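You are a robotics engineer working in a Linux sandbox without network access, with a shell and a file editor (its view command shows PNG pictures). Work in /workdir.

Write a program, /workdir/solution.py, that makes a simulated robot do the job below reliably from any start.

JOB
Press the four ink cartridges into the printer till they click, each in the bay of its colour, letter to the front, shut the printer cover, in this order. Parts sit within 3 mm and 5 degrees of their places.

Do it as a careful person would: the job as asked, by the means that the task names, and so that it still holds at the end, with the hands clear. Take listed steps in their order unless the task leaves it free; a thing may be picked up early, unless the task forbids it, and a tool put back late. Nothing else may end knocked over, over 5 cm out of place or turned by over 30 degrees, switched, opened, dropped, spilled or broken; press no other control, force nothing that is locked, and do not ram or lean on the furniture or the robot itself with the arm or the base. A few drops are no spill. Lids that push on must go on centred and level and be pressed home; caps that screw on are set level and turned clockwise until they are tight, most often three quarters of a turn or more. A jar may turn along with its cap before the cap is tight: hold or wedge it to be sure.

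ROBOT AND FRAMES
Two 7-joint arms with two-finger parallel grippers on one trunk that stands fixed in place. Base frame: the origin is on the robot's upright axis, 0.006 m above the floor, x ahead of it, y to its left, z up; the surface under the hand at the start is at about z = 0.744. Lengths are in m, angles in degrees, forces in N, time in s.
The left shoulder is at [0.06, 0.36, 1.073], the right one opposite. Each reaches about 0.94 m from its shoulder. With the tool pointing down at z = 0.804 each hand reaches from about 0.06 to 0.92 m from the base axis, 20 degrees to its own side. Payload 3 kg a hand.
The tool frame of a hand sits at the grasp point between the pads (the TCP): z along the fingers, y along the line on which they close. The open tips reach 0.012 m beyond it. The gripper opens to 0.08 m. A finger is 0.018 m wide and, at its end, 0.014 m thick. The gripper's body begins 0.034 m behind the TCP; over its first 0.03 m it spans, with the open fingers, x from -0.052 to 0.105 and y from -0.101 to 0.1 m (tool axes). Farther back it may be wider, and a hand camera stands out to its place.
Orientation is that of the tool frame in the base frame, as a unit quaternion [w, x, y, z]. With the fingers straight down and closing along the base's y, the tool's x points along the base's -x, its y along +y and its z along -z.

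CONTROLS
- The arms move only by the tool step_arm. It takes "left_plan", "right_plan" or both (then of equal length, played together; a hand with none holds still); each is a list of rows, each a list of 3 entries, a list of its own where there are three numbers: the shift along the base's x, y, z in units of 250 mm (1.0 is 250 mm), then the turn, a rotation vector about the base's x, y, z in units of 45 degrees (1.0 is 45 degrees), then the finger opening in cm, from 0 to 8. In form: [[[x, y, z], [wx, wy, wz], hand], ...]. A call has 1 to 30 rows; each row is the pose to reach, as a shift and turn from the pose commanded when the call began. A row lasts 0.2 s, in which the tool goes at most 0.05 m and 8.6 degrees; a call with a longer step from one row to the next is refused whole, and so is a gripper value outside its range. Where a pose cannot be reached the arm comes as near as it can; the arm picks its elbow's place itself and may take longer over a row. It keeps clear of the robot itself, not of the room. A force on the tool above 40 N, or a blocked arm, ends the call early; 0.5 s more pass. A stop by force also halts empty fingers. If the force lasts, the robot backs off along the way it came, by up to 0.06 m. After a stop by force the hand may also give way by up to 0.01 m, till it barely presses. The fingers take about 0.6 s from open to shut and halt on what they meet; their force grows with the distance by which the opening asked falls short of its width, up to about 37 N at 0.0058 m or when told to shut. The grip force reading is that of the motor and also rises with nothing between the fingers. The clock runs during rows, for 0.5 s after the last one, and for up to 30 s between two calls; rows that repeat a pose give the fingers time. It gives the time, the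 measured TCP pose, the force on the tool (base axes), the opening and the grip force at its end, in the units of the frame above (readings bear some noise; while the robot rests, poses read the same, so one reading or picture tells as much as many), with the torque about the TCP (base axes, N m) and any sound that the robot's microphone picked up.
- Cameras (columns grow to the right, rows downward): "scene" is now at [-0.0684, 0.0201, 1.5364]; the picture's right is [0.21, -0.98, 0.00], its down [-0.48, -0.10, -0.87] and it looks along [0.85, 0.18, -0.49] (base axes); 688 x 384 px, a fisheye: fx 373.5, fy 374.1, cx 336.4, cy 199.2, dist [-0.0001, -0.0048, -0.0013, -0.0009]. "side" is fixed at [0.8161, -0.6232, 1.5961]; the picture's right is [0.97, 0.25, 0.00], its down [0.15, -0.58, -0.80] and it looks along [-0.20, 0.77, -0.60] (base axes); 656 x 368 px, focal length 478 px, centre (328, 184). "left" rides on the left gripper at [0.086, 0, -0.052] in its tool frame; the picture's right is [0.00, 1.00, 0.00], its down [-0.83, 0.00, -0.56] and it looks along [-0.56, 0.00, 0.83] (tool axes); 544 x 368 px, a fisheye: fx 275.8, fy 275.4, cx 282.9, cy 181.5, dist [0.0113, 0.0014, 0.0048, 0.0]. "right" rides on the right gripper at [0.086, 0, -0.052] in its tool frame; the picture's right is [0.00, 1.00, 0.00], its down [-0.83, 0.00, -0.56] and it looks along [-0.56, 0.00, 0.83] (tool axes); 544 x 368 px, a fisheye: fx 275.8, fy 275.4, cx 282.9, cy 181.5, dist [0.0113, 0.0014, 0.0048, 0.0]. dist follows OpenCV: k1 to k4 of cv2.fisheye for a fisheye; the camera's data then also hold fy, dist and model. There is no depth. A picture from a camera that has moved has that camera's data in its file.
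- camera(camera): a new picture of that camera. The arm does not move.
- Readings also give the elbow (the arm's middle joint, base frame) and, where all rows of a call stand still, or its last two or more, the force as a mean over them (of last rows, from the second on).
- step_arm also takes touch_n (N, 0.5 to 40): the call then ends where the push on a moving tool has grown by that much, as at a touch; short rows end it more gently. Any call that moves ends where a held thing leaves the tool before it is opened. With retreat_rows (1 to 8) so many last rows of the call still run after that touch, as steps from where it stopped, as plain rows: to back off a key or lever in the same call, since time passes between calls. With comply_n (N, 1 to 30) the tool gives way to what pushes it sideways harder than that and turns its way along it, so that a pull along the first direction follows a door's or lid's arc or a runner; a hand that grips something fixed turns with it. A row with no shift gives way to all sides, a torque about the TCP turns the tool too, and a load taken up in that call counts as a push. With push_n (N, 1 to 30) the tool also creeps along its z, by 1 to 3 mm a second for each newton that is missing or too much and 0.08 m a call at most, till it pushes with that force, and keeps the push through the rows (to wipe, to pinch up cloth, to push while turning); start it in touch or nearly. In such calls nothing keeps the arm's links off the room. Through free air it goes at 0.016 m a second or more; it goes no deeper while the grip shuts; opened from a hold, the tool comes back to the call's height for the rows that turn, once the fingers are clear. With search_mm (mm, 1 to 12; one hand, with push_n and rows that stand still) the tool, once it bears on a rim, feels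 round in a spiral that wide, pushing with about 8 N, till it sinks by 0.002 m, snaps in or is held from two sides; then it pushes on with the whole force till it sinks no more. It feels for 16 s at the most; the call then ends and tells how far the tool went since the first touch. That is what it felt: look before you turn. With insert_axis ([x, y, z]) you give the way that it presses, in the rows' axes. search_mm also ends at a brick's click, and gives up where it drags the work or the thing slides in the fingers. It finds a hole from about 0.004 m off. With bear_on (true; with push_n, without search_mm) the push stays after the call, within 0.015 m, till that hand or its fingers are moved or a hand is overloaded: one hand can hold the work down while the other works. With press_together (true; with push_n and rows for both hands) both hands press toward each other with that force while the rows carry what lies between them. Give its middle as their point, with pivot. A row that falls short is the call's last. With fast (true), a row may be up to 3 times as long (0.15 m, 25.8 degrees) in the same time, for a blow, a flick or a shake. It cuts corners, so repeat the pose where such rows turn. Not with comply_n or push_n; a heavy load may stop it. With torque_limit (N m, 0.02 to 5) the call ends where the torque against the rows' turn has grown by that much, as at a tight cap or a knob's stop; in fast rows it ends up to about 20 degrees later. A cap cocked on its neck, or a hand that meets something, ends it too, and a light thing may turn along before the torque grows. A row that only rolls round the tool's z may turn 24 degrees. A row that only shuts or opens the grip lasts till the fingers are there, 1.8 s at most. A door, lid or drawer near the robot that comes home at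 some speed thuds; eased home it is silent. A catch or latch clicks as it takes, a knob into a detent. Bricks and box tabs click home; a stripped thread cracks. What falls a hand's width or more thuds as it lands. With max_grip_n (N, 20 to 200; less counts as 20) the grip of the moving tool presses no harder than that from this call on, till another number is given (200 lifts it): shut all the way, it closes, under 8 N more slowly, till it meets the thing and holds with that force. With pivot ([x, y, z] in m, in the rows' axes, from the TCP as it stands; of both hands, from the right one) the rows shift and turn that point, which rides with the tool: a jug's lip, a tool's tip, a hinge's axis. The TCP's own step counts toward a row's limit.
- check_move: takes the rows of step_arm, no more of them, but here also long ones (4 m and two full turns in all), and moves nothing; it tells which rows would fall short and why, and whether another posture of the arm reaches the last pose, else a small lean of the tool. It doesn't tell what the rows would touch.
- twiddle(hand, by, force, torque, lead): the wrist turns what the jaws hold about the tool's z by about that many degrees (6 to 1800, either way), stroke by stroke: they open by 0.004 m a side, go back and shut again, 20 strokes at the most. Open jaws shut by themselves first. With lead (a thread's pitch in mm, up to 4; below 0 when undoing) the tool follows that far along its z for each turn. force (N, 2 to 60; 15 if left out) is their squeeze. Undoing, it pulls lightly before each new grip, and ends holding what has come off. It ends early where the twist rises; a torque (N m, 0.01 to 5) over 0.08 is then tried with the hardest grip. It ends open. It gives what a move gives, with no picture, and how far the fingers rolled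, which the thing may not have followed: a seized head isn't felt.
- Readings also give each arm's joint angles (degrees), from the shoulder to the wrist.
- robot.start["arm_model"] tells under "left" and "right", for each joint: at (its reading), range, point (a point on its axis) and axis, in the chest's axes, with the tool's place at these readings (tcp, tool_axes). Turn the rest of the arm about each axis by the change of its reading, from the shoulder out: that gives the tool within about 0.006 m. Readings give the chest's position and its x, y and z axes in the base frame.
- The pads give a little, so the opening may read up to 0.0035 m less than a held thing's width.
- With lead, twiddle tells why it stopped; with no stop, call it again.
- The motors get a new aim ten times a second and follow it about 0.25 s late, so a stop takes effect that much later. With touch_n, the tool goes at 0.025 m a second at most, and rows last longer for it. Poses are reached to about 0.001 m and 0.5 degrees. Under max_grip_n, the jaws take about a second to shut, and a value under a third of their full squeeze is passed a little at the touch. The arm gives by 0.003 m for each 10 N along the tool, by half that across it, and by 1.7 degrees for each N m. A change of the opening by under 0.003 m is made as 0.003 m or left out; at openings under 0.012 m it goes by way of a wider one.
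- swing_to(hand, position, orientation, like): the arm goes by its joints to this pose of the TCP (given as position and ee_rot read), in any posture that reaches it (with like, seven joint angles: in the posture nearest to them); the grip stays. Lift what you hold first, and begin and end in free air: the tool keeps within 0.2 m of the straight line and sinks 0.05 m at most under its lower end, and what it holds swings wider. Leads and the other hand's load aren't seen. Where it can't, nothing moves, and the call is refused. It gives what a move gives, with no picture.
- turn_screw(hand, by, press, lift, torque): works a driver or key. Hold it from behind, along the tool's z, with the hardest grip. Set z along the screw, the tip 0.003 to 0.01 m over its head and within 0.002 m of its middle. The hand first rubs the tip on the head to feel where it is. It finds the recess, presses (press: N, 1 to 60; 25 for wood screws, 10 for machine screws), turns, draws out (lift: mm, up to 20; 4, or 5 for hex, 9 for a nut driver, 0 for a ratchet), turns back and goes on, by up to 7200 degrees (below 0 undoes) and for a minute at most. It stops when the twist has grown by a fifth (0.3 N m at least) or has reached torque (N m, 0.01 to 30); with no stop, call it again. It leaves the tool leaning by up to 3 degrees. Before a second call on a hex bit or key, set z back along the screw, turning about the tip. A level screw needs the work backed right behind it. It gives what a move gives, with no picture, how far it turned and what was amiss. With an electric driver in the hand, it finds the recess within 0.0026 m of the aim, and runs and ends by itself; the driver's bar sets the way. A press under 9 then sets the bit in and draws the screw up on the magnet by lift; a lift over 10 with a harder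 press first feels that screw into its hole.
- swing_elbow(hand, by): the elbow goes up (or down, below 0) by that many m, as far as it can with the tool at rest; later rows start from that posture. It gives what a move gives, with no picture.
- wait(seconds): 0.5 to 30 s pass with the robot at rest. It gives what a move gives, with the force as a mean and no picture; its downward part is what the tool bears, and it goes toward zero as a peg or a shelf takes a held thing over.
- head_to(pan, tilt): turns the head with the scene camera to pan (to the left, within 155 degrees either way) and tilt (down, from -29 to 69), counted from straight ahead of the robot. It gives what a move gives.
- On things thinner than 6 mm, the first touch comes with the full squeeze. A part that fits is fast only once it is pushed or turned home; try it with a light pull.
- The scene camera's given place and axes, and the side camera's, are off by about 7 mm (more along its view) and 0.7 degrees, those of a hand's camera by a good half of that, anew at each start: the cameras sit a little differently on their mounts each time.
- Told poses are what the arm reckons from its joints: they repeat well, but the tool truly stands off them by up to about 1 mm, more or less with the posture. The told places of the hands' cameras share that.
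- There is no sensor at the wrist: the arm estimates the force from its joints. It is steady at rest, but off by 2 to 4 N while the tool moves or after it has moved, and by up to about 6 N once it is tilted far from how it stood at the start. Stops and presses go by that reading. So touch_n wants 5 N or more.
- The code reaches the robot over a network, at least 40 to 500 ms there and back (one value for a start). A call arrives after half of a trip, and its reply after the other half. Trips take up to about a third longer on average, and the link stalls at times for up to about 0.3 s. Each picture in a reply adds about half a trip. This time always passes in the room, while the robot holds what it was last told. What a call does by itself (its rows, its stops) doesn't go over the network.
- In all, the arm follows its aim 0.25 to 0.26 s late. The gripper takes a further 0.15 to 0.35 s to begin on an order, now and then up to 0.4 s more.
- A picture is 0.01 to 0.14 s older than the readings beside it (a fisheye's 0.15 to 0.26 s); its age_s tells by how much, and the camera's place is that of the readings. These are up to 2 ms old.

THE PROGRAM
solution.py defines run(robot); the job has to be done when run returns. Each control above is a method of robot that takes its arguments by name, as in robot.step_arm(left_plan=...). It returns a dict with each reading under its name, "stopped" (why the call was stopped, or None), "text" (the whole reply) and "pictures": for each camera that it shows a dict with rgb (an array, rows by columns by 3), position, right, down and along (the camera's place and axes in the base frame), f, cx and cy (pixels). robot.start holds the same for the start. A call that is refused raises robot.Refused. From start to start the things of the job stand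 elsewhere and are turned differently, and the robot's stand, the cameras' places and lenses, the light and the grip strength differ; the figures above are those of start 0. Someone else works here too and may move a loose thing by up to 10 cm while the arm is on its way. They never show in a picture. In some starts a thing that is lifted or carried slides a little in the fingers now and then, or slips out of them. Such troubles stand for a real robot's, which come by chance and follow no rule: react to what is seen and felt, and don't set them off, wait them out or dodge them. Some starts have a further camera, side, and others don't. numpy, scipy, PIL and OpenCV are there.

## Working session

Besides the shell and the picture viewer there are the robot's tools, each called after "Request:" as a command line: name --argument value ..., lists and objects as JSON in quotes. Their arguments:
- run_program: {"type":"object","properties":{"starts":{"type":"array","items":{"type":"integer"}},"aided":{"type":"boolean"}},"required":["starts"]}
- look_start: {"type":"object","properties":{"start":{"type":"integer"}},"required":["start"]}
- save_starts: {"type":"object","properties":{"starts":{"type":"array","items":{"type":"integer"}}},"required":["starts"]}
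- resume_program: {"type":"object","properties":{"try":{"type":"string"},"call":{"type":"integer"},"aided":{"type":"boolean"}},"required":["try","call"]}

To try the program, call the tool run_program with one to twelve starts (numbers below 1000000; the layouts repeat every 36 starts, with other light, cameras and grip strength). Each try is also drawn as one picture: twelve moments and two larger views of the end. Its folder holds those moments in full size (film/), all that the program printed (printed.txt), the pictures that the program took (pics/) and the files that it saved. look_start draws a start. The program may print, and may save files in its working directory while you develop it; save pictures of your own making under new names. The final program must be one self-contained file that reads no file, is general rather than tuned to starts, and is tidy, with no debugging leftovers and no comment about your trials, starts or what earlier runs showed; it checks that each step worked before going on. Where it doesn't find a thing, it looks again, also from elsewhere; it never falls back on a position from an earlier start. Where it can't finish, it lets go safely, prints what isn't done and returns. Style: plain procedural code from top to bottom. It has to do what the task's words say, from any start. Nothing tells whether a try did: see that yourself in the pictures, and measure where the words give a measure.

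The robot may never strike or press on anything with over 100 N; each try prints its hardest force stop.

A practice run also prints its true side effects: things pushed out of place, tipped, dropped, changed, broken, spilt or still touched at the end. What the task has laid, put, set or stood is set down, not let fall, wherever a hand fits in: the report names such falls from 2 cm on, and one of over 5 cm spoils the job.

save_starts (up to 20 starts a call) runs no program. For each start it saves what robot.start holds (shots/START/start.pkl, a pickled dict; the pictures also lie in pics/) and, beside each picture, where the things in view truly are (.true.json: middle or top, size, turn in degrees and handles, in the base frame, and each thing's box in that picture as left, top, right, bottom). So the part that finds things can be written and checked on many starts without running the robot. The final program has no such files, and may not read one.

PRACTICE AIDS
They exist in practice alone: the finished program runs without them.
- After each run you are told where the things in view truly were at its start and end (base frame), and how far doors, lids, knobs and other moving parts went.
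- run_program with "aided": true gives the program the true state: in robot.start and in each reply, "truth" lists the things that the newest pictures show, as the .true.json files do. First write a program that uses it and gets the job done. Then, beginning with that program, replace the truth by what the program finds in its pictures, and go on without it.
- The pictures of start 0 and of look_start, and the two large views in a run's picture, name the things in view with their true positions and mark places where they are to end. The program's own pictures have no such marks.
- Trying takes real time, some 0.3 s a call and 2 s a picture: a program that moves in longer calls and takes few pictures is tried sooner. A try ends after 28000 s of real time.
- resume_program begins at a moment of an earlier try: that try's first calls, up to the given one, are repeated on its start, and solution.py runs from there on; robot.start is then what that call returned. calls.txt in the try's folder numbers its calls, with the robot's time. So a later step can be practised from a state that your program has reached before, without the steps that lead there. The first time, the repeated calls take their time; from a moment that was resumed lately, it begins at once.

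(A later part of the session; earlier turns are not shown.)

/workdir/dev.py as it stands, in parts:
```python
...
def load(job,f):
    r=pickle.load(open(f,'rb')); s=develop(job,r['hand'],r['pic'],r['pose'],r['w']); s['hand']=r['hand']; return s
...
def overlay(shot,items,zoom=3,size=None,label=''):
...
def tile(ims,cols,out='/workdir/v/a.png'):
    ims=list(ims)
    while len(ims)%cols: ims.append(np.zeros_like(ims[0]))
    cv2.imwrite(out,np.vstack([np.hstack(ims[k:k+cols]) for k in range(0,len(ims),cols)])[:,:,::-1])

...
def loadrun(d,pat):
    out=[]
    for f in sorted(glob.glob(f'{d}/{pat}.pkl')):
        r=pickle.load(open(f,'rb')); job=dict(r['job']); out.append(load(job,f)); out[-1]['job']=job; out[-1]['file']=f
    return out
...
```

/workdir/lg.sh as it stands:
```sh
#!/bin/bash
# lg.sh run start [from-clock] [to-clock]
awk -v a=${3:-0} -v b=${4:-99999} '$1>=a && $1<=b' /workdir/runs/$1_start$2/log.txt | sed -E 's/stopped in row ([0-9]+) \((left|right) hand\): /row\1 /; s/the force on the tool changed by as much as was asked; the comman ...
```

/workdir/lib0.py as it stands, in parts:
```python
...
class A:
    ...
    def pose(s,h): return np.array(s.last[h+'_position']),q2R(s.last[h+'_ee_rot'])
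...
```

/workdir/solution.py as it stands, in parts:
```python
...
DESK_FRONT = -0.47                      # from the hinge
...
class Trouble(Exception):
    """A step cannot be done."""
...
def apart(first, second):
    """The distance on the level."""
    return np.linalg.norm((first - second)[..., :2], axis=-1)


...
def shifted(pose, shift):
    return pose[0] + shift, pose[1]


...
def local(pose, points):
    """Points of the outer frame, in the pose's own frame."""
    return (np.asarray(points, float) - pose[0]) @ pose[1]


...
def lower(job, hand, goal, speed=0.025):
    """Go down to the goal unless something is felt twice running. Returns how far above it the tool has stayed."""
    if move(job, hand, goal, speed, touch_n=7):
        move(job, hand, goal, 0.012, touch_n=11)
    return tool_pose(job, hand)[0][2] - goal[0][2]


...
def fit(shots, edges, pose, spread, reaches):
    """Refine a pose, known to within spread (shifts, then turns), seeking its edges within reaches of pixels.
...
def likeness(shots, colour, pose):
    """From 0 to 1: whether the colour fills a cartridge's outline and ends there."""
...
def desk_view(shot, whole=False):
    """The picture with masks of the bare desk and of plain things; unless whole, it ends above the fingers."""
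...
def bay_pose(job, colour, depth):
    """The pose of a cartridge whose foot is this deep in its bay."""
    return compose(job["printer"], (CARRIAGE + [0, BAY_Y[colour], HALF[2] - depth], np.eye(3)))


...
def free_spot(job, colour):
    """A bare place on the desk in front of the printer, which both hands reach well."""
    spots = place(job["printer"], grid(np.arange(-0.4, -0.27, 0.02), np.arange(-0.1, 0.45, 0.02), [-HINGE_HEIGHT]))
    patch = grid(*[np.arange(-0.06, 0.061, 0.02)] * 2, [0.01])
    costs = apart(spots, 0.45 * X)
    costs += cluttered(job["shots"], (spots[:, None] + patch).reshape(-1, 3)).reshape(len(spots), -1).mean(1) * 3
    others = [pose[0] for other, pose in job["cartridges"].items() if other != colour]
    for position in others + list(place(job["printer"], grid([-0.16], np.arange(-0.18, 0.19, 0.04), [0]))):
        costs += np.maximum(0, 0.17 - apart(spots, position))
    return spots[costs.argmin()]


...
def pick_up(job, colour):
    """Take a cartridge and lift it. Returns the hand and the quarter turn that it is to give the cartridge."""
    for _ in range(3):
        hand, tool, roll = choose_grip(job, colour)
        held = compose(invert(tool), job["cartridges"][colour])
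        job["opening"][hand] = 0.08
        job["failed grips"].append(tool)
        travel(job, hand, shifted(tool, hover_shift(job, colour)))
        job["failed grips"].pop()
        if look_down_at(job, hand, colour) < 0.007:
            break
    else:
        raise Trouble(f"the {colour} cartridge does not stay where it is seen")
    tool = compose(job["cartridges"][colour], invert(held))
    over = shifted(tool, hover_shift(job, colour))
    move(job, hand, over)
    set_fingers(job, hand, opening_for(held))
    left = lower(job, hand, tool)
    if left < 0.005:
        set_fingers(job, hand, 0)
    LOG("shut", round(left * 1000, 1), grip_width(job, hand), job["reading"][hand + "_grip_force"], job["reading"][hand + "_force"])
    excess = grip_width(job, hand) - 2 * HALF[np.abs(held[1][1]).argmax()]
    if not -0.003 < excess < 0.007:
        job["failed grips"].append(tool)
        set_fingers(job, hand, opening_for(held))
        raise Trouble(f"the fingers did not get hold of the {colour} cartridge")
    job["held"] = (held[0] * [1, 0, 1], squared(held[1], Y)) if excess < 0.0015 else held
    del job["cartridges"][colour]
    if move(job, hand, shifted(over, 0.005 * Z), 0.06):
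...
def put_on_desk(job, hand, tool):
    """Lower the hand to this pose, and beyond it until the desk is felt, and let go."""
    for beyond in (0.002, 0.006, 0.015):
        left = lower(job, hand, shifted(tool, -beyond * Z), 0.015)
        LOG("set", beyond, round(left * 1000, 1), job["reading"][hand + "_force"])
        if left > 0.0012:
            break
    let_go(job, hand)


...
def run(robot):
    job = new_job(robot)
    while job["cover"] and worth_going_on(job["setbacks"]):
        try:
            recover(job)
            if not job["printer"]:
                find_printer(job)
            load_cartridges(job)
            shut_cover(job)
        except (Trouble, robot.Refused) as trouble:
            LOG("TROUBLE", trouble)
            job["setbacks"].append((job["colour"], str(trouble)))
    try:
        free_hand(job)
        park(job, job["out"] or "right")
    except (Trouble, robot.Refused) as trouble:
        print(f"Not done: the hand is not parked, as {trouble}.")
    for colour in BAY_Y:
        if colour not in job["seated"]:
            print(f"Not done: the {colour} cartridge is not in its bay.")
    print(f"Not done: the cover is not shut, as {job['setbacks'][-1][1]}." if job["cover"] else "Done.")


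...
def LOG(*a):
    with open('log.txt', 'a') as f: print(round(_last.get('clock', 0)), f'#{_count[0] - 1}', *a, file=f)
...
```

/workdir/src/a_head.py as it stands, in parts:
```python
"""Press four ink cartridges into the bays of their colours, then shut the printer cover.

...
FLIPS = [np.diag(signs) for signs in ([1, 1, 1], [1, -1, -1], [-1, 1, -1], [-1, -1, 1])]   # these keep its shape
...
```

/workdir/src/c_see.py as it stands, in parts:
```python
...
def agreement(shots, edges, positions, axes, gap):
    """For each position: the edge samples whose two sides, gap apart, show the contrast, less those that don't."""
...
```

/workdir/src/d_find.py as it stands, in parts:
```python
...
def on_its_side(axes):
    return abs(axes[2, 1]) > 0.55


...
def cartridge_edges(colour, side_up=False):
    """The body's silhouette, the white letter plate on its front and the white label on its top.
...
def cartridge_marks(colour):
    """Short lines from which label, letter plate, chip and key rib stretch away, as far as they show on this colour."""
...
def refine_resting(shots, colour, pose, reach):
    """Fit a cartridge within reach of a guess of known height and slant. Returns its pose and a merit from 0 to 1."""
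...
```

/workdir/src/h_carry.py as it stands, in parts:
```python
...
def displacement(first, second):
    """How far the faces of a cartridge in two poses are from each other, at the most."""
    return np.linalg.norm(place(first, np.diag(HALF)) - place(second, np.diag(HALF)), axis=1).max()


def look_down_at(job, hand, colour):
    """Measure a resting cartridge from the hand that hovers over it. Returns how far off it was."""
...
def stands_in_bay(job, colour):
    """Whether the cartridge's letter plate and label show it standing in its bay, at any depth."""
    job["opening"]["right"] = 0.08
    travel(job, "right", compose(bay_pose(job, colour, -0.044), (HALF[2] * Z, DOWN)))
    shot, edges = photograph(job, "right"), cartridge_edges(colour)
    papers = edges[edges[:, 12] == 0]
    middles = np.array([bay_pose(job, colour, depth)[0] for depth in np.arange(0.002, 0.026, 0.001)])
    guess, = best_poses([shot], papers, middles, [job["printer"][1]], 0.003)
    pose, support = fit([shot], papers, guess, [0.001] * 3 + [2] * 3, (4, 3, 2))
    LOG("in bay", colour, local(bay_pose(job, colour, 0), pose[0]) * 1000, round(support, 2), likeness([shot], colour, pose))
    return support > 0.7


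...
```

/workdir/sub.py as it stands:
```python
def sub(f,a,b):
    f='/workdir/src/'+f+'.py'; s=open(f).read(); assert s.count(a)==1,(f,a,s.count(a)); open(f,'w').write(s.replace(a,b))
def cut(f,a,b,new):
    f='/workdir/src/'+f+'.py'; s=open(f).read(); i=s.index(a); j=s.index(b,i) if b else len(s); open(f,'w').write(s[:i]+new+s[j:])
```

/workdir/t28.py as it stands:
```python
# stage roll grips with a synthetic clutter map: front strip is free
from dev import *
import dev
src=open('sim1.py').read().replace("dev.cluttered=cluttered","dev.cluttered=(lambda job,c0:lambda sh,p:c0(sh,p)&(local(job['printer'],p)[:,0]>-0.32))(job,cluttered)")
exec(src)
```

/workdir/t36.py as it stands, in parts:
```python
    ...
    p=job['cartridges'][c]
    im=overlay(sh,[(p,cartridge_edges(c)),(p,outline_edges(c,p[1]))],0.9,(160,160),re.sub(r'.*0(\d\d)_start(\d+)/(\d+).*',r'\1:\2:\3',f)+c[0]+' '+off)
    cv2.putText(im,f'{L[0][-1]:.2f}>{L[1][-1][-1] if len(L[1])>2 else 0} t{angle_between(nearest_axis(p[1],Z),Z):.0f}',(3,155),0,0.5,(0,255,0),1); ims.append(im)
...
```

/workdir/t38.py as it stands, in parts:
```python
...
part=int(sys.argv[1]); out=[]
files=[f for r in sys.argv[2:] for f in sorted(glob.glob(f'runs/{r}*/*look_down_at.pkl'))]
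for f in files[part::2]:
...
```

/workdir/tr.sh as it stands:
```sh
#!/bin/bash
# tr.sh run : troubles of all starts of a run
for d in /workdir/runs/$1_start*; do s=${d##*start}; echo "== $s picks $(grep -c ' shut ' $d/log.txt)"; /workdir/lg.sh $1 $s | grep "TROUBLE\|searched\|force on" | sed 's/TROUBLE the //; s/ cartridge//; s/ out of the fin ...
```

```bash
cd /workdir && ls runs/020_start161 | grep -v pkl; head -c 900 runs/020_start161/calls.txt; ls runs/020_start161/film; ./lg.sh 020 161 618 800 | cut -c1-120
```

```text
calls.txt
film
film.png
log.txt
pics
printed.txt
solution.py
1 3.4 s step_arm
2 5.2 s step_arm
3 6.4 s wait
4 6.5 s camera
5 9.0 s step_arm
6 10.2 s wait
7 10.3 s camera
8 12.0 s step_arm
9 13.2 s wait
10 13.3 s camera
11 17.7 s step_arm
12 21.4 s step_arm
13 22.6 s wait
14 22.7 s camera
15 24.8 s step_arm
16 26.0 s wait
17 26.1 s camera
18 28.0 s step_arm
19 29.2 s wait
20 29.3 s camera
21 31.2 s step_arm
22 32.4 s wait
23 32.5 s camera
24 65.4 s step_arm
25 66.7 s wait
26 66.8 s camera
27 67.7 s step_arm
28 69.1 s step_arm
29 72.1 s step_arm
30 74.2 s step_arm
31 76.0 s step_arm
32 79.7 s step_arm
33 80.8 s wait
34 81.0 s camera
35 83.8 s step_arm
36 85.0 s wait
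37 86.0 s step_arm
38 87.8 s step_arm
39 89.2 s step_arm
40 94.4 s step_arm
41 99.4 s step_arm
42 100.6 s wait
43 100.7 s camera
44 101.7 s step_arm
45 103.5 s step_arm
46 106.5 s step_arm
47 108.1 s step_arm
48 109.9 s step_arm
49 114.3 s step_arm
50 115.5 s wait
51 115.6 s camera
52 1100_0s.png
01_65s.png
02_120s.png
03_183s.png
04_353s.png
05_577s.png
06_911s.png
07_1244s.png
08_1535s.png
09_1833s.png
10_2326s.png
11_2585s.png
618 #67 found magenta ([-83, 692, -96], [0.31, -0.31, 0.9], 0.15)
618 #67 found black ([-65, 301, -111], [0.0, -0.0, -1.0], 0.19)
618 #67 grip cyan left 0 False [ -47.4 267.7 -107.6] up [-0. 0. 1.] closing [-1. -0. -0.] tool up [-0. 0. -1.]
652 #68 hover cyan [ 0. -0.4 0. ] [-0. -0. 0.6] 0.72
660 #68 shut 0.3 0.0462 27.9 [-0.7, 0.8, 2.8]
668 #69 held cyan [ 0. -0.2 -1.7] [-0.4 -1.6 0.3] 0.62
673 #69 set 0.002 2.7 [-1.2, 1.8, 7.8]
676 #69 grip cyan right 0 True [-340. 160. -111.] up [-0. 0. 1.] closing [ 0. 1. -0.] tool up [ 0. 0. -1.]
692 #70 hover cyan [-0.8 0.5 0. ] [ 0. 0. -0.5] 0.97
699 #70 shut 0.3 0.0154 27.8 [-0.6, -2.3, 2.8]
706 #71 held cyan [-0.1 -0. 0.4] [ 0.2 0.7 -0.2] 0.88
706 #71 off bay -49.8 0.9 0.9
711 #72 held cyan [-0.1 -0. 0. ] [0.1 0.2 0. ] 0.82
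711 #72 off bay -6.7 1.2 0.4
736 #72 searched (np.float64(0.000922068433258677), np.float64(0.0021934855003346593), np.float64(1.4967953851207698))
737 #73 held cyan [ 0.2 0.2 -0.1] [-0.6 0.3 0.3] 0.8
737 #73 off bay 0.8 1.6 1.3
742 #74 held cyan [ 0.1 0.2 -0. ] [-0.4 0. -0. ] 0.78
742 #74 off bay -0.9 2.6 0.9
746 #75 held cyan [ 0.1 0. -0. ] [-0.1 0.2 -0.1] 0.84
746 #75 off bay -4.3 0.4 0.2
760 #75 ! row3 it sank and bears again, or is held from two sides None
761 #75 searched (np.float64(0.0008297703052529519), np.float64(0.0020435724588304073), np.float64(0.5064201216717225))
763 #76 held cyan [ 0.4 -0.1 -0.2] [ 0.4 0.4 -0.2] 0.79
763 #76 off bay 0.6 2.0 0.8
767 #77 held cyan [-0.2 -0. 0.1] [0.1 0.2 0.1] 0.85
767 #77 off bay -3.4 0.9 0.4
781 #77 ! row3 it sank and bears again, or is held from two sides None
782 #77 searched (np.float64(0.0006722251259021796), np.float64(0.0010686901459006203), np.float64(1.9659472746416748))
783 #78 held cyan [ 0.7 0. -0. ] [-0.2 0.8 0.2] 0.8
783 #78 off bay 0.7 0.4 2.0
793 #79 held cyan [-1.3 0. 0.5] [ 0. -0.7 0.2] 0.98
796 #79 set 0.002 1.9 [-1.1, -2.2, 7.1]
799 #79 grip cyan right 0 True [-340. 160. -111.] up [ 0. -0. 1.] closing [ 0. 1. -0.] tool up [ 0. -0. -1.]
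```

```bash
cd /workdir && python - <<'E'
from sub import *
sub('h_carry','''    pose, support = fit([shot], papers, guess, [0.001] * 3 + [2] * 3, (4, 3, 2))
    LOG("in bay", colour, local(bay_pose(job, colour, 0), pose[0]) * 1000, round(support, 2), likeness([shot], colour, pose))
    return support > 0.7
''','''    _, support = fit([shot], papers, guess, [0.001] * 3 + [2] * 3, (4, 3, 2))
    LOG("in bay", colour, round(support, 2))
    return support > 0.7
''')
sub('h_carry','''        left = lower(job, hand, shifted(tool, -beyond * Z), 0.015)
        LOG("set", beyond, round(left * 1000, 1), job["reading"][hand + "_force"])
        if left > 0.0012:
''','''        held_up = lower(job, hand, shifted(tool, -beyond * Z), 0.015)
        LOG("set", beyond, round(held_up * 1000, 1), job["reading"][hand + "_force"])
        if held_up > 0.0012:
''')
sub('h_carry','''    left = lower(job, hand, tool)
    if left < 0.005:''','''    held_up = lower(job, hand, tool)
    if held_up < 0.005:''')
sub('h_carry','LOG("shut", round(left * 1000, 1)','LOG("shut", round(held_up * 1000, 1)')
sub('w_run','''            LOG("TROUBLE", trouble)
''','''            LOG("TROUBLE", trouble)
            print(f"Setback: {trouble}.")
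''')
E
cat > build.sh <<'E'
#!/bin/bash
# ./build.sh            final program (LOG and dev lines stripped);  ./build.sh y_debug z_x   with development parts
cd /workdir; cat src/[a-w]_*.py > solution.py
if [ $# = 0 ]; then sed -i '/^ *LOG(/d; /^ *job\["dev/d' solution.py; else sed -i '/print(f"Setback/d' solution.py; fi
for f in "$@"; do cat src/$f.py >> solution.py; done; python -m pyflakes solution.py 2>/dev/null; python -c "import solution"; wc -l solution.py
E
./build.sh; grep -n 'LOG\|"dev' solution.py; awk 'length>120 {print FILENAME": "FNR": "length}' solution.py; ./build.sh y_debug
```

```text
1324 solution.py
solution.py: 304: 121
solution.py: 489: 121
solution.py: 624: 121
solution.py: 945: 121
solution.py: 975: 125
solution.py: 1207: 126
1366 solution.py
```

Request:
run_program --starts '[180,181,182,183,184,185,187,188,189,190,193,194]'

```text
start 180: the program ran to its end; ended at 432 s after 218 calls; force stops 0; side effects: none; picture: runs/021_start180/film.png
truly, at the start (base frame, m): ink cartridge middle [0.61, 0.169, 0.777], turned 110.0 degrees; ink cartridge middle [0.635, 0.102, 0.777], turned 110.0 degrees; ink cartridge middle [0.625, 0.137, 0.777], turned -70.0 degrees; ink cartridge middle [0.6, 0.204, 0.777], turned -70.0 degrees; printer cover middle [0.853, -0.111, 0.956], turned to 112.1 degrees (shut 0.0, open 125.0)
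truly, at the end (base frame, m): ink cartridge middle [0.755, -0.131, 0.844], turned -86.0 degrees; ink cartridge middle [0.757, -0.157, 0.844], turned -85.0 degrees; ink cartridge middle [0.759, -0.183, 0.844], turned -85.0 degrees; ink cartridge middle [0.761, -0.209, 0.844], turned -85.0 degrees; printer cover middle [0.748, -0.119, 0.881], turned to -0.0 degrees (shut 0.0, open 125.0); yellow plug middle [0.595, 0.403, 0.75], turned -176.0 degrees; blue plug middle [0.672, 0.394, 0.75], turned -176.0 degrees
truly, parts that move: printer cover turns from 0 (shut) to 125 (open) degrees: 112.1 at the start, -0 to 112.5 on the way, -0 at the end; end desk cable flap turns from 0 (shut) to 95 (open) degrees: -0 at the start, -0 to -0 on the way, -0 at the end
Done.

start 181: the program ran to its end; ended at 456 s after 212 calls; force stops 0; side effects: none; picture: runs/021_start181/film.png
truly, at the start (base frame, m): ink cartridge middle [0.565, 0.132, 0.778], turned 80.0 degrees; ink cartridge middle [0.553, 0.061, 0.778], turned 80.0 degrees; ink cartridge middle [0.562, 0.096, 0.778], turned -100.0 degrees; ink cartridge middle [0.574, 0.167, 0.778], turned -100.0 degrees; printer cover middle [0.736, -0.222, 0.955], turned to 116.8 degrees (shut 0.0, open 125.0)
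truly, at the end (base frame, m): ink cartridge middle [0.631, -0.226, 0.845], turned -94.0 degrees; ink cartridge middle [0.629, -0.252, 0.845], turned -94.0 degrees; ink cartridge middle [0.627, -0.278, 0.845], turned -94.0 degrees; ink cartridge middle [0.625, -0.304, 0.845], turned -94.0 degrees; printer cover middle [0.625, -0.213, 0.883], turned to -0.0 degrees (shut 0.0, open 125.0); yellow plug middle [0.552, 0.326, 0.751], turned 176.0 degrees
truly, parts that move: printer cover turns from 0 (shut) to 125 (open) degrees: 116.8 at the start, -0 to 117.5 on the way, -0 at the end; end desk cable flap turns from 0 (shut) to 95 (open) degrees: -0 at the start, -0 to -0 on the way, -0 at the end
Done.

start 182: the program ran to its end; ended at 506 s after 274 calls; force stops 0; side effects: none; picture: runs/021_start182/film.png
truly, at the start (base frame, m): ink cartridge middle [0.635, 0.03, 0.789], turned 115.0 degrees; ink cartridge middle [0.666, -0.035, 0.789], turned 115.0 degrees; ink cartridge middle [0.653, -0.001, 0.789], turned -65.0 degrees; ink cartridge middle [0.623, 0.064, 0.789], turned -65.0 degrees; printer cover middle [0.825, -0.249, 0.969], turned to 110.5 degrees (shut 0.0, open 125.0)
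truly, at the end (base frame, m): ink cartridge middle [0.73, -0.271, 0.856], turned -84.0 degrees; ink cartridge middle [0.733, -0.297, 0.856], turned -84.0 degrees; ink cartridge middle [0.735, -0.323, 0.857], turned -83.0 degrees; ink cartridge middle [0.738, -0.349, 0.856], turned -83.0 degrees; printer cover middle [0.722, -0.26, 0.894], turned to -0.0 degrees (shut 0.0, open 125.0); inkjet printer middle [0.77, -0.255, 0.824], turned -84.0 degrees
truly, parts that move: printer cover turns from 0 (shut) to 125 (open) degrees: 110.5 at the start, -0 to 110.9 on the way, -0 at the end; end desk cable flap turns from 0 (shut) to 95 (open) degrees: -0 at the start, -0 to -0 on the way, -0 at the end
Done.

start 183: the program ran to its end; ended at 387 s after 184 calls; force stops 0; side effects: none; picture: runs/021_start183/film.png
truly, at the start (base frame, m): ink cartridge middle [0.59, 0.114, 0.783], turned 113.0 degrees; ink cartridge middle [0.619, 0.048, 0.783], turned 113.0 degrees; ink cartridge middle [0.607, 0.082, 0.783], turned -67.0 degrees; ink cartridge middle [0.578, 0.148, 0.783], turned -67.0 degrees; printer cover middle [0.788, -0.216, 0.964], turned to 107.5 degrees (shut 0.0, open 125.0)
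truly, at the end (base frame, m): ink cartridge middle [0.694, -0.217, 0.85], turned -97.0 degrees; ink cartridge middle [0.691, -0.242, 0.85], turned -97.0 degrees; ink cartridge middle [0.688, -0.268, 0.85], turned -97.0 degrees; ink cartridge middle [0.685, -0.294, 0.85], turned -97.0 degrees; printer cover middle [0.69, -0.204, 0.887], turned to -0.0 degrees (shut 0.0, open 125.0); yellow plug middle [0.644, 0.338, 0.756], turned 173.0 degrees
truly, parts that move: printer cover turns from 0 (shut) to 125 (open) degrees: 107.5 at the start, -0 to 107.8 on the way, -0 at the end; end desk cable flap turns from 0 (shut) to 95 (open) degrees: 6 at the start, 6 to 6 on the way, 6 at the end
Done.

start 184: the program ran to its end; ended at 323 s after 166 calls; force stops 0; side effects: none; picture: runs/021_start184/film.png
truly, at the start (base frame, m): ink cartridge middle [0.666, 0.109, 0.79], turned 85.0 degrees; ink cartridge middle [0.659, 0.037, 0.79], turned 85.0 degrees; ink cartridge middle [0.665, 0.073, 0.79], turned -95.0 degrees; ink cartridge middle [0.672, 0.144, 0.79], turned -95.0 degrees; printer cover middle [0.724, -0.235, 0.968], turned to 114.0 degrees (shut 0.0, open 125.0); inkjet printer middle [0.664, -0.227, 0.825], turned -97.0 degrees
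truly, at the end (base frame, m): ink cartridge middle [0.622, -0.234, 0.857], turned -97.0 degrees; ink cartridge middle [0.618, -0.26, 0.857], turned -97.0 degrees; ink cartridge middle [0.615, -0.286, 0.857], turned -97.0 degrees; ink cartridge middle [0.612, -0.312, 0.857], turned -97.0 degrees; printer cover middle [0.617, -0.222, 0.894], turned to -0.0 degrees (shut 0.0, open 125.0); inkjet printer middle [0.664, -0.227, 0.825], turned -97.0 degrees; yellow plug middle [0.571, 0.321, 0.763], turned 173.0 degrees; blue plug middle [0.645, 0.296, 0.763], turned 173.0 degrees
truly, parts that move: printer cover turns from 0 (shut) to 125 (open) degrees: 114 at the start, -0 to 114.4 on the way, -0 at the end; end desk cable flap turns from 0 (shut) to 95 (open) degrees: 8.7 at the start, 8.7 to 8.7 on the way, 8.7 at the end
Done.

start 185: the program ran to its end; ended at 427 s after 217 calls; force stops 0; side effects: none; picture: runs/021_start185/film.png
truly, at the start (base frame, m): ink cartridge middle [0.589, -0.066, 0.791], turned 98.0 degrees; ink cartridge middle [0.599, -0.137, 0.791], turned 98.0 degrees; ink cartridge middle [0.597, -0.101, 0.791], turned -82.0 degrees; ink cartridge middle [0.575, 0.022, 0.766], turned 162.0 degrees; printer cover middle [0.775, -0.345, 0.973], turned to 106.1 degrees (shut 0.0, open 125.0)
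truly, at the end (base frame, m): ink cartridge middle [0.685, -0.366, 0.858], turned -84.0 degrees; ink cartridge middle [0.688, -0.392, 0.859], turned -84.0 degrees; ink cartridge middle [0.691, -0.418, 0.859], turned -84.0 degrees; ink cartridge middle [0.694, -0.444, 0.858], turned -84.0 degrees; printer cover middle [0.678, -0.355, 0.896], turned to -0.0 degrees (shut 0.0, open 125.0); inkjet printer middle [0.725, -0.35, 0.826], turned -84.0 degrees
truly, parts that move: printer cover turns from 0 (shut) to 125 (open) degrees: 106.1 at the start, -0 to 106.4 on the way, -0 at the end; end desk cable flap turns from 0 (shut) to 95 (open) degrees: 17.7 at the start, 17.7 to 17.7 on the way, 17.7 at the end
Done.

start 187: the program ran to its end; ended at 791 s after 431 calls; force stops 0; side effects: none; picture: runs/021_start187/film.png
truly, at the start (base frame, m): ink cartridge middle [0.675, 0.064, 0.787], turned 82.0 degrees; ink cartridge middle [0.665, -0.007, 0.787], turned 82.0 degrees; ink cartridge middle [0.673, 0.028, 0.787], turned -98.0 degrees; ink cartridge middle [0.772, 0.018, 0.762], turned 17.0 degrees; printer cover middle [0.81, -0.262, 0.966], turned to 112.8 degrees (shut 0.0, open 125.0)
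truly, at the end (base frame, m): ink cartridge middle [0.71, -0.257, 0.854], turned -100.0 degrees; ink cartridge middle [0.706, -0.282, 0.854], turned -100.0 degrees; ink cartridge middle [0.701, -0.308, 0.855], turned -100.0 degrees; ink cartridge middle [0.697, -0.333, 0.855], turned -100.0 degrees; printer cover middle [0.706, -0.244, 0.891], turned to -0.0 degrees (shut 0.0, open 125.0); inkjet printer middle [0.753, -0.252, 0.822], turned -100.0 degrees; yellow plug middle [0.687, 0.3, 0.76], turned 170.0 degrees
truly, parts that move: printer cover turns from 0 (shut) to 125 (open) degrees: 112.8 at the start, -0 to 113.2 on the way, -0 at the end; end desk cable flap turns from 0 (shut) to 95 (open) degrees: -0 at the start, -0 to -0 on the way, -0 at the end
Done.

start 188: the program ran to its end; ended at 509 s after 232 calls; force stops 0; side effects: none; picture: runs/021_start188/film.png
truly, at the start (base frame, m): ink cartridge middle [0.775, 0.126, 0.793], turned 88.0 degrees; ink cartridge middle [0.772, 0.055, 0.793], turned 88.0 degrees; ink cartridge middle [0.776, 0.09, 0.793], turned -92.0 degrees; ink cartridge middle [0.779, 0.162, 0.793], turned -92.0 degrees; printer cover middle [0.84, -0.191, 0.97], turned to 115.4 degrees (shut 0.0, open 125.0)
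truly, at the end (base frame, m): ink cartridge middle [0.736, -0.187, 0.86], turned -99.0 degrees; ink cartridge middle [0.732, -0.213, 0.86], turned -99.0 degrees; ink cartridge middle [0.728, -0.238, 0.86], turned -99.0 degrees; ink cartridge middle [0.724, -0.264, 0.86], turned -99.0 degrees; printer cover middle [0.732, -0.174, 0.897], turned to -0.0 degrees (shut 0.0, open 125.0); yellow plug middle [0.702, 0.369, 0.766], turned 171.0 degrees; blue plug middle [0.774, 0.343, 0.766], turned 171.0 degrees
truly, parts that move: printer cover turns from 0 (shut) to 125 (open) degrees: 115.4 at the start, -0 to 116.2 on the way, -0 at the end; end desk cable flap turns from 0 (shut) to 95 (open) degrees: 18.5 at the start, 18.5 to 18.5 on the way, 18.5 at the end
Done.

start 189: the program ran to its end; ended at 387 s after 204 calls; force stops 0; side effects: none; picture: runs/021_start189/film.png
truly, at the start (base frame, m): ink cartridge middle [0.55, 0.064, 0.767], turned -99.0 degrees; ink cartridge middle [0.647, -0.02, 0.792], turned 96.0 degrees; ink cartridge middle [0.646, 0.016, 0.792], turned -84.0 degrees; ink cartridge middle [0.638, 0.088, 0.792], turned -84.0 degrees; printer cover middle [0.811, -0.222, 0.974], turned to 106.6 degrees (shut 0.0, open 125.0)
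truly, at the end (base frame, m): ink cartridge middle [0.722, -0.249, 0.86], turned -80.0 degrees; ink cartridge middle [0.727, -0.274, 0.859], turned -81.0 degrees; ink cartridge middle [0.731, -0.3, 0.859], turned -81.0 degrees; ink cartridge middle [0.735, -0.326, 0.859], turned -80.0 degrees; printer cover middle [0.714, -0.238, 0.896], turned to -0.0 degrees (shut 0.0, open 125.0)
truly, parts that move: printer cover turns from 0 (shut) to 125 (open) degrees: 106.6 at the start, -0 to 107 on the way, -0 at the end; end desk cable flap turns from 0 (shut) to 95 (open) degrees: 16.3 at the start, 16.3 to 16.3 on the way, 16.3 at the end
Done.

start 190: the program ran to its end; ended at 416 s after 222 calls; force stops 0; side effects: none; picture: runs/021_start190/film.png
truly, at the start (base frame, m): ink cartridge middle [0.801, 0.141, 0.78], turned 48.0 degrees; ink cartridge middle [0.753, 0.087, 0.78], turned 48.0 degrees; ink cartridge middle [0.779, 0.112, 0.78], turned -132.0 degrees; ink cartridge middle [0.827, 0.166, 0.78], turned -132.0 degrees; printer cover middle [0.835, -0.169, 0.955], turned to 120.0 degrees (shut 0.0, open 125.0)
truly, at the end (base frame, m): ink cartridge middle [0.726, -0.163, 0.848], turned -99.0 degrees; ink cartridge middle [0.722, -0.189, 0.848], turned -99.0 degrees; ink cartridge middle [0.718, -0.214, 0.847], turned -99.0 degrees; ink cartridge middle [0.714, -0.24, 0.847], turned -99.0 degrees; printer cover middle [0.722, -0.15, 0.885], turned to 0.0 degrees (shut 0.0, open 125.0); yellow plug middle [0.696, 0.393, 0.753], turned 171.0 degrees
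truly, parts that move: printer cover turns from 0 (shut) to 125 (open) degrees: 120 at the start, 0 to 120.6 on the way, 0 at the end; end desk cable flap turns from 0 (shut) to 95 (open) degrees: -0 at the start, -0 to -0 on the way, -0 at the end
Done.

start 193: the program ran to its end; ended at 590 s after 314 calls; force stops 0; side effects: none; picture: runs/021_start193/film.png
truly, at the start (base frame, m): ink cartridge middle [0.667, 0.196, 0.762], turned 15.0 degrees; ink cartridge middle [0.735, 0.004, 0.787], turned 89.0 degrees; ink cartridge middle [0.738, 0.04, 0.787], turned -91.0 degrees; ink cartridge middle [0.739, 0.112, 0.787], turned -91.0 degrees; printer cover middle [0.864, -0.22, 0.967], turned to 110.7 degrees (shut 0.0, open 125.0)
truly, at the end (base frame, m): ink cartridge middle [0.767, -0.228, 0.854], turned -93.0 degrees; ink cartridge middle [0.766, -0.254, 0.854], turned -92.0 degrees; ink cartridge middle [0.764, -0.28, 0.854], turned -93.0 degrees; ink cartridge middle [0.763, -0.306, 0.855], turned -93.0 degrees; printer cover middle [0.761, -0.216, 0.892], turned to 0.0 degrees (shut 0.0, open 125.0); yellow plug middle [0.674, 0.322, 0.76], turned 177.0 degrees
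truly, parts that move: printer cover turns from 0 (shut) to 125 (open) degrees: 110.7 at the start, 0 to 111.1 on the way, 0 at the end; end desk cable flap turns from 0 (shut) to 95 (open) degrees: -0 at the start, -0 to -0 on the way, -0 at the end
Done.

start 194: the program ran to its end; ended at 413 s after 225 calls; force stops 0; side effects: none; picture: runs/021_start194/film.png
truly, at the start (base frame, m): ink cartridge middle [0.62, 0.236, 0.777], turned 100.0 degrees; ink cartridge middle [0.632, 0.165, 0.777], turned 100.0 degrees; ink cartridge middle [0.629, 0.201, 0.777], turned -80.0 degrees; ink cartridge middle [0.475, 0.294, 0.752], turned -176.0 degrees; printer cover middle [0.822, -0.038, 0.949], turned to 124.3 degrees (shut 0.0, open 125.0)
truly, at the end (base frame, m): ink cartridge middle [0.712, -0.069, 0.844], turned -81.0 degrees; ink cartridge middle [0.717, -0.095, 0.845], turned -80.0 degrees; ink cartridge middle [0.721, -0.12, 0.844], turned -80.0 degrees; ink cartridge middle [0.726, -0.146, 0.844], turned -80.0 degrees; printer cover middle [0.704, -0.058, 0.882], turned to -0.0 degrees (shut 0.0, open 125.0); blue plug middle [0.58, 0.446, 0.75], turned -170.0 degrees; red plug middle [0.631, 0.375, 0.749], turned -170.0 degrees; yellow plug middle [0.502, 0.447, 0.75], turned -170.0 degrees; green plug middle [0.553, 0.369, 0.749], turned -170.0 degrees
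truly, parts that move: printer cover turns from 0 (shut) to 125 (open) degrees: 124.3 at the start, -0 to 124.9 on the way, -0 at the end; end desk cable flap turns from 0 (shut) to 95 (open) degrees: -0 at the start, -0 to -0 on the way, -0 at the end
Done.
```

```bash
cd /workdir; ./tr.sh 021; ./lg.sh 021 187 | grep "grip\|set 0.0[01][56]\|hover" | cut -c1-130 | tail -32;  ./lg.sh 021 193 | grep "grip" | cut -c1-130
```

```text
== 180 picks 6
== 181 picks 7
135 #11 black slipped
== 182 picks 10
70 #7 yellow slipped
362 #30 yellow slipped
== 183 picks 6
== 184 picks 5
== 185 picks 8
== 187 picks 17
149 #13 magenta slipped
351 #30 yellow slipped
396 #35 yellow slipped
446 #40 magenta slipped
530 #49 magenta slipped
617 #56 magenta slipped
== 188 picks 8
351 #23 searched ((0.008509282645909489), (0.0018127897420593402), (0.6440272888698065))
== 189 picks 7
339 #27 searched ((0.008814183612162529), (0.0026065296367592627), (0.7555738423281253))
== 190 picks 8
== 193 picks 12
111 #11 magenta slipped
362 #32 black slipped
409 #37 black slipped
458 #42 black slipped
== 194 picks 7
268 #23 yellow is no longer where it was seen
205 #19 grip cyan right 0 True [-340. 220. -111.] up [0. 0. 1.] closing [ 0. 1. -0.] tool up [-0. 0. -1.]
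218 #20 hover cyan [-0.8 0.3 0. ] [-0. 0. 0.3] 0.97
254 #23 grip yellow left 0 False [ -58.3 267.4 -131.3] up [-0. -1. 0.] closing [ 0. -0. -1.] tool up [-0.3 -0. -1. ]
264 #24 hover yellow [0.8 0.8 0. ] [ 0. 0.1 179.8] 0.64
264 #24 grip yellow left 0 False [ -57.7 268.4 -131.3] up [ 0. -1. -0.] closing [0. 0. 1.] tool up [-0.3 -0. -1. ]
268 #25 hover yellow [1. 0.4 0. ] [ 0. 0.1 179.8] 0.78
268 #25 grip yellow left 0 False [ -56.8 269. -131.3] up [-0. -1. 0.] closing [-0. 0. -1.] tool up [-0.3 -0. -1. ]
272 #26 hover yellow [-0. -0. 0.] [-0. 0. 0.3] 0.81
291 #27 grip yellow right 90.0 False [-340. 220. -131.3] up [-0. -1. 0.] closing [1. 0. 0.] tool up [-0.4 -0. -0.9]
302 #28 hover yellow [-0. 0.2 0. ] [-0. 0. 0.2] 0.78
326 #29 set 0.006 4.9 [0.2, 0.2, 1.4]
329 #29 grip yellow right 0 True [-340. 220. -111.] up [-0. 0. 1.] closing [0. 1. 0.] tool up [ 0. 0. -1.]
337 #30 hover yellow [1.4 0.8 0. ] [ 0. -0. 0.5] 0.98
370 #34 grip yellow right 0 False [-248. 35.7 -109.7] up [-0. 0. 1.] closing [1. 0. 0.] tool up [ 0. -0. -1.]
384 #35 hover yellow [-0.7 -1.2 0. ] [-0. -0. 0.2] 0.92
417 #39 grip magenta right 0 False [-424. 170.3 -116.4] up [ 1. 0. -0.] closing [-0. 1. -0.] tool up [ 0.2 0. -1. ]
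434 #40 hover magenta [-0. -0.2 0. ] [-0. 0. -0.2] 0.96
466 #44 grip yellow right 0 True [-279.7 107.3 -111.1] up [ 0. -0. 1.] closing [ 0. 1. -0.] tool up [-0. -0. -1.]
480 #45 hover yellow [ 0.7 -0.8 0. ] [-0. 0. 0.2] 0.96
514 #48 grip magenta right 0 False [-270.9 246.5 -131.4] up [-0. 1. 0.] closing [ 1. 0. -0.] tool up [ 0.1 -0. -1. ]
520 #49 hover magenta [ 0.3 -0.5 0. ] [-0. 0. -0.6] 0.81
550 #53 grip magenta right 0 False [-276.1 244.5 -131.3] up [-0. 1. -0.] closing [ 1. 0. -0.] tool up [ 0. -0. -1.]
566 #54 hover magenta [0.5 0.2 0. ] [ 0. 0. -0.2] 0.77
594 #55 grip magenta right 90.0 False [-380. 200. -131.3] up [-0. 1. -0.] closing [-1. -0. 0.] tool up [-0.4 0. -0.9]
603 #56 hover magenta [-2.1 0.6 0. ] [-0. 0. 0.6] 0.6
641 #60 grip magenta left 0 False [-197.1 120.1 -131.3] up [ 0. -1. -0.] closing [-0.9 -0.1 -0.3] tool up [-0.5 0.1 -0.9]
649 #61 hover magenta [1.1 0.1 0. ] [0. 0. 0.8] 0.56
674 #62 grip magenta left -90.0 False [-380. 200. -131.3] up [-0. -1. 0.] closing [-1. -0. -0.] tool up [ 0.7 0. -0.7]
680 #63 hover magenta [0.3 1.4 0. ] [-0. 0. -4.6] 0.74
707 #64 set 0.006 5.1 [0.0, 1.7, -1.9]
710 #64 grip magenta right 0 True [-380. 200. -111.] up [ 0. -0. 1.] closing [ 0. 1. -0.] tool up [-0. -0. -1.]
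722 #65 hover magenta [-1.7 -0. 0. ] [-0. 0. -0.2] 0.96
32 #6 grip yellow right 0 True [-119.5 326.6 -106. ] up [-0. 0. 1.] closing [0. 1. 0.] tool up [-0.2 0. -1. ]
90 #10 grip magenta left 0 False [-115.9 254.5 -106.9] up [-0. 0. 1.] closing [ 1. -0. 0.] tool up [ 0. -0. -1.]
127 #15 grip magenta left 0 False [-115.5 253.7 -107. ] up [-0. -0. 1.] closing [ 1. -0. 0.] tool up [-0. -0. -1.]
161 #17 grip magenta right 0 True [-400. 200. -111.] up [-0. -0. 1.] closing [0. 1. 0.] tool up [ 0. -0. -1.]
206 #21 grip cyan left 0 False [-113.4 218.3 -107.1] up [0. 0. 1.] closing [-1. 0. 0.] tool up [-0.4 -0. -0.9]
243 #23 grip cyan right 0 True [-400. 200. -111.] up [0. 0. 1.] closing [-0. 1. 0.] tool up [-0. 0. -1.]
292 #27 grip black left 90.0 False [-197.2 405.4 -131.3] up [-0. -1. 0.] closing [ 1. -0. 0.] tool up [-0.4 -0. -0.9]
302 #28 grip black right 90.0 False [-192.3 404.9 -131.3] up [-0. 1. -0.] closing [-1. 0. 0.] tool up [-0.4 0. -0.9]
315 #29 grip black right 90.0 False [-193.4 404.3 -131.3] up [ 0. -1. 0.] closing [ 1. 0. -0.] tool up [-0.4 0. -0.9]
343 #31 grip black right 0 True [-400. 200. -111.] up [0. 0. 1.] closing [0. 1. 0.] tool up [-0. 0. -1.]
382 #36 grip black right 90.0 False [-331.4 94.1 -131.3] up [-0. 1. -0.] closing [-1. -0. -0.] tool up [-0.4 0. -0.9]
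429 #41 grip black right 90.0 False [-331.3 94.7 -131.3] up [-0. 1. -0.] closing [-1. -0. 0.] tool up [-0.4 0. -0.9]
478 #46 grip black right 90.0 False [-329.7 91.6 -131.3] up [-0. 1. 0.] closing [-1. -0. -0.] tool up [-0.4 0. -0.9]
515 #48 grip black right 0 True [-400. 200. -111.] up [-0. -0. 1.] closing [ 0. 1. -0.] tool up [ 0. -0. -1.]
```

```bash
cd /workdir && cat > t46.py <<'E'
# hover pictures of lying cartridges: scores of the four flips
from dev import *
import dev
ims=[]
for f in [f for r in sys.argv[1:] for f in sorted(glob.glob(f'runs/{r}*/*look_down_at.pkl'))]:
    job=pickle.load(open(f,'rb'))['job']; c=job['colour']; before=job['cartridges'][c]
    if not on_its_side(before[1]): continue
    sh=loadrun(os.path.dirname(f),os.path.basename(f)[:-4])[0]
    p,m=refine_resting([sh],c,before,0.016)
    if m<0.4 or displacement(p,before)<0.012: continue
    q=min([(p[0],p[1]@fl) for fl in FLIPS],key=lambda a:displacement(a,before))
    sc=[sum(agreement([sh],cartridge_marks(c),q[0][None],q[1]@fl,g)[0] for g in np.linspace(0.006,0.03,10)) for fl in FLIPS]
    im=overlay(sh,[(p,cartridge_edges(c))],1.6,(260,260),re.sub(r'.*0(\d\d)_start(\d+)/(\d+).*',r'\1:\2:\3',f)); cv2.putText(im,' '.join('%.0f'%s for s in sc),(3,255),0,0.5,(0,255,0),1); ims.append(im)
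tile(ims,5)
E
python t46.py 016 018 019 021
```

```text
(no output)
```

View /workdir/v/a.png

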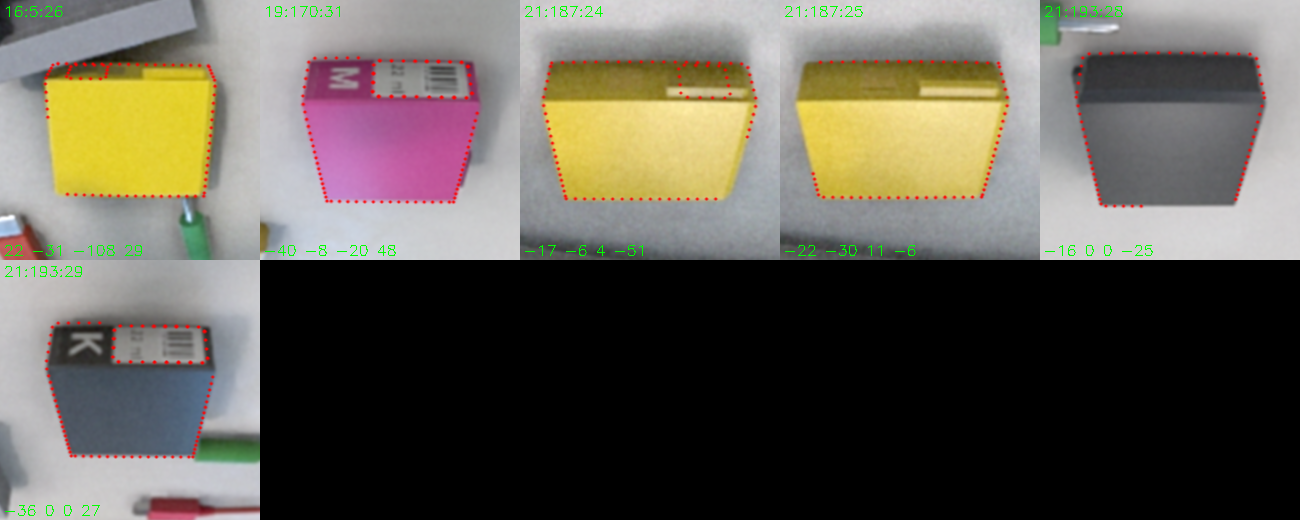

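```bash
cd /workdir && export OMP_NUM_THREADS=1; python - <<'E'
from sub import *
sub('h_carry','''    else:
        raise Trouble(f"the {colour} cartridge does not stay''','''    else:
        job["failed grips"].append(tool)
        raise Trouble(f"the {colour} cartridge does not stay''')
sub('g_plan','''    """A bare place on the desk in front of the printer, which both hands reach well."""''','''    """A bare place on the desk in front of the printer, not too near the edge, which both hands reach well."""''')
sub('g_plan','''    costs = apart(spots, 0.45 * X)
''','''    costs = apart(spots, 0.45 * X) + 1.6 * np.maximum(0, DESK_FRONT + 0.16 - local(job["printer"], spots)[:, 0])
''')
E
(python t28.py 4 21 22 27 13 14 5 > /tmp/a.txt 2>&1 &  python t28.py 7 16 34 10 9 18 32 > /tmp/b.txt 2>&1; wait); cat /tmp/a.txt /tmp/b.txt | cut -c1-200
cat > t47.py <<'E'
from dev import *
for d in sorted(glob.glob('runs/021*')+glob.glob('runs/018*')):
    job=loadrun(d,'07_*')[0]['job']; job['shots']=[desk_view(load(job,f)) for f in sorted(glob.glob(d+'/0[3-6]_survey.pkl'))]
    s=free_spot(job,job['colour']); print(d[-3:],local(job['printer'],s)[:2],s[:2],end='; ')
E
python t47.py; ./build.sh; awk 'length>120 {print FNR": "$0}' solution.py
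```

```text
4 | y Ry-12 | b Ry+0 | m Ry+0 | c Lx+0d Ry+0 3
21 | y Ry+0 | b Ry+0 | c Lx+0d Ry+0 | m Ly-48d Ry+0 10
22 | y Ly+0d Ry-0 | b Lx-0d Ry-0 | m Ry-12 | c Ry+12 4
27 | b Lx-0d Ry+0 | y Ry-0 | m Ry-0 | c Ry-0d Ry+0 4
13 | y Ry-12 | m Lx-0d Ry-0 | c Lx-30(0.5) Ry-0 | b Rx+48r Ry+0 5
14 | b Ry+12 | m Lx-0d Ry+0 | c Lx-12d(0.1) Ry-0 | y Rz-6d Rx-24rd Ry-0 8
5 | b Ry-0 | m Lx+0d Ry+0 | c Lx-18d(0.2) Ry-0 | y Rz+12d(0.2) Rx-24rd(0.4) Ry-0 6
7 | b Ry+0 | m Lx-0d Ry+0 | c Lx-18d(0.2) Ry-0 | y Lz-12d(0.4) Rx+48rd Ry-0 5
16 | y Ry+0 | m Ry-0 | c Ry+12 | b Rz+12d(0.2) Rx+48rd Ry+0 7
34 | b Ry+0 | m Lx-0d Ry+0 | c Lx-6d Ry+0 | y Lx+0d(0.2) Lx+48rd Ry-0 6
10 | y Lx+6d Ry-0 | b Lx+6d Ry+0 | m Lx-0d Ry-0 | c Lx+24(0.1) Ry+0 6
9 | y Ry+0 | m Lx-0d Ry+0 | c Lx-18d(0.2) Ry-0 | b Rx-24rd(0.4) Ry+0 6
18 | y Lx+0d Ry-0 | m Lx+0d Ry+0 | c Lx-18d(0.3) Ry+0 | b Rx-0d(0.1) Lx+48rd Ry+0 7
32 | y Ry+0 | b Ry+0 | m Ry+0 | c Lx+0d Ry+0 2
114 [-0.32  0.08] [ 0.42 -0.05]; 119 [-0.32  0.04] [ 0.44 -0.01]; 120 [-0.32  0.2 ] [0.41 0.01]; 123 [-0.3   0.22] [0.44 0.01]; 140 [-0.32  0.22] [ 0.53 -0.  ]; 142 [-0.32  0.3 ] [ 0.47 -0.01]; 180 [-0.34  0.14] [ 0.47 -0.  ]; 181 [-0.32  0.2 ] [0.4 0. ]; 182 [-0.32  0.28] [ 0.45 -0.01]; 183 [-0.34  0.18] [0.45 0.01]; 184 [-0.3   0.24] [0.42 0.04]; 185 [-0.3   0.38] [ 0.42 -0.  ]; 187 [-0.34  0.2 ] [ 0.48 -0.  ]; 188 [-0.34  0.12] [ 0.49 -0.02]; 189 [-0.3   0.28] [ 0.45 -0.  ]; 190 [-0.34  0.1 ] [ 0.48 -0.01]; 193 [-0.32  0.22] [0.53 0.02]; 194 [-0.32  0.1 ] [0.45 0.  ]; 1325 solution.py
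304:     """Samples along an edge, one a row. Going inward, the colour changes by contrast; a rim shows only as silhouette."""
489:     rims = np.vstack([rectangle(facing * HALF, HALF, facing, INK[colour], rim=True) for facing in (X, -X, Y, -Y, Z, -Z)])
624:     for position in [pose[0] for other, pose in job["cartridges"].items() if other != colour] + job["ruled out"][colour]:
945:     points = points[(points[:, 2] < desk_height(job) + 0.08) & (local(job["printer"], points)[:, 0] > DESK_FRONT + 0.02)]
975:              + awkwardness(angles[k]) + abs(angles[k, 4]) / 150 + abs(angles[k, 6] + 45) / 400 for k in np.flatnonzero(good)}
1208:         scores = [agreement([shot], notice, job["printer"][0][None], cover_pose(job, angle)[1], 0.005)[0] for angle in angles]
```

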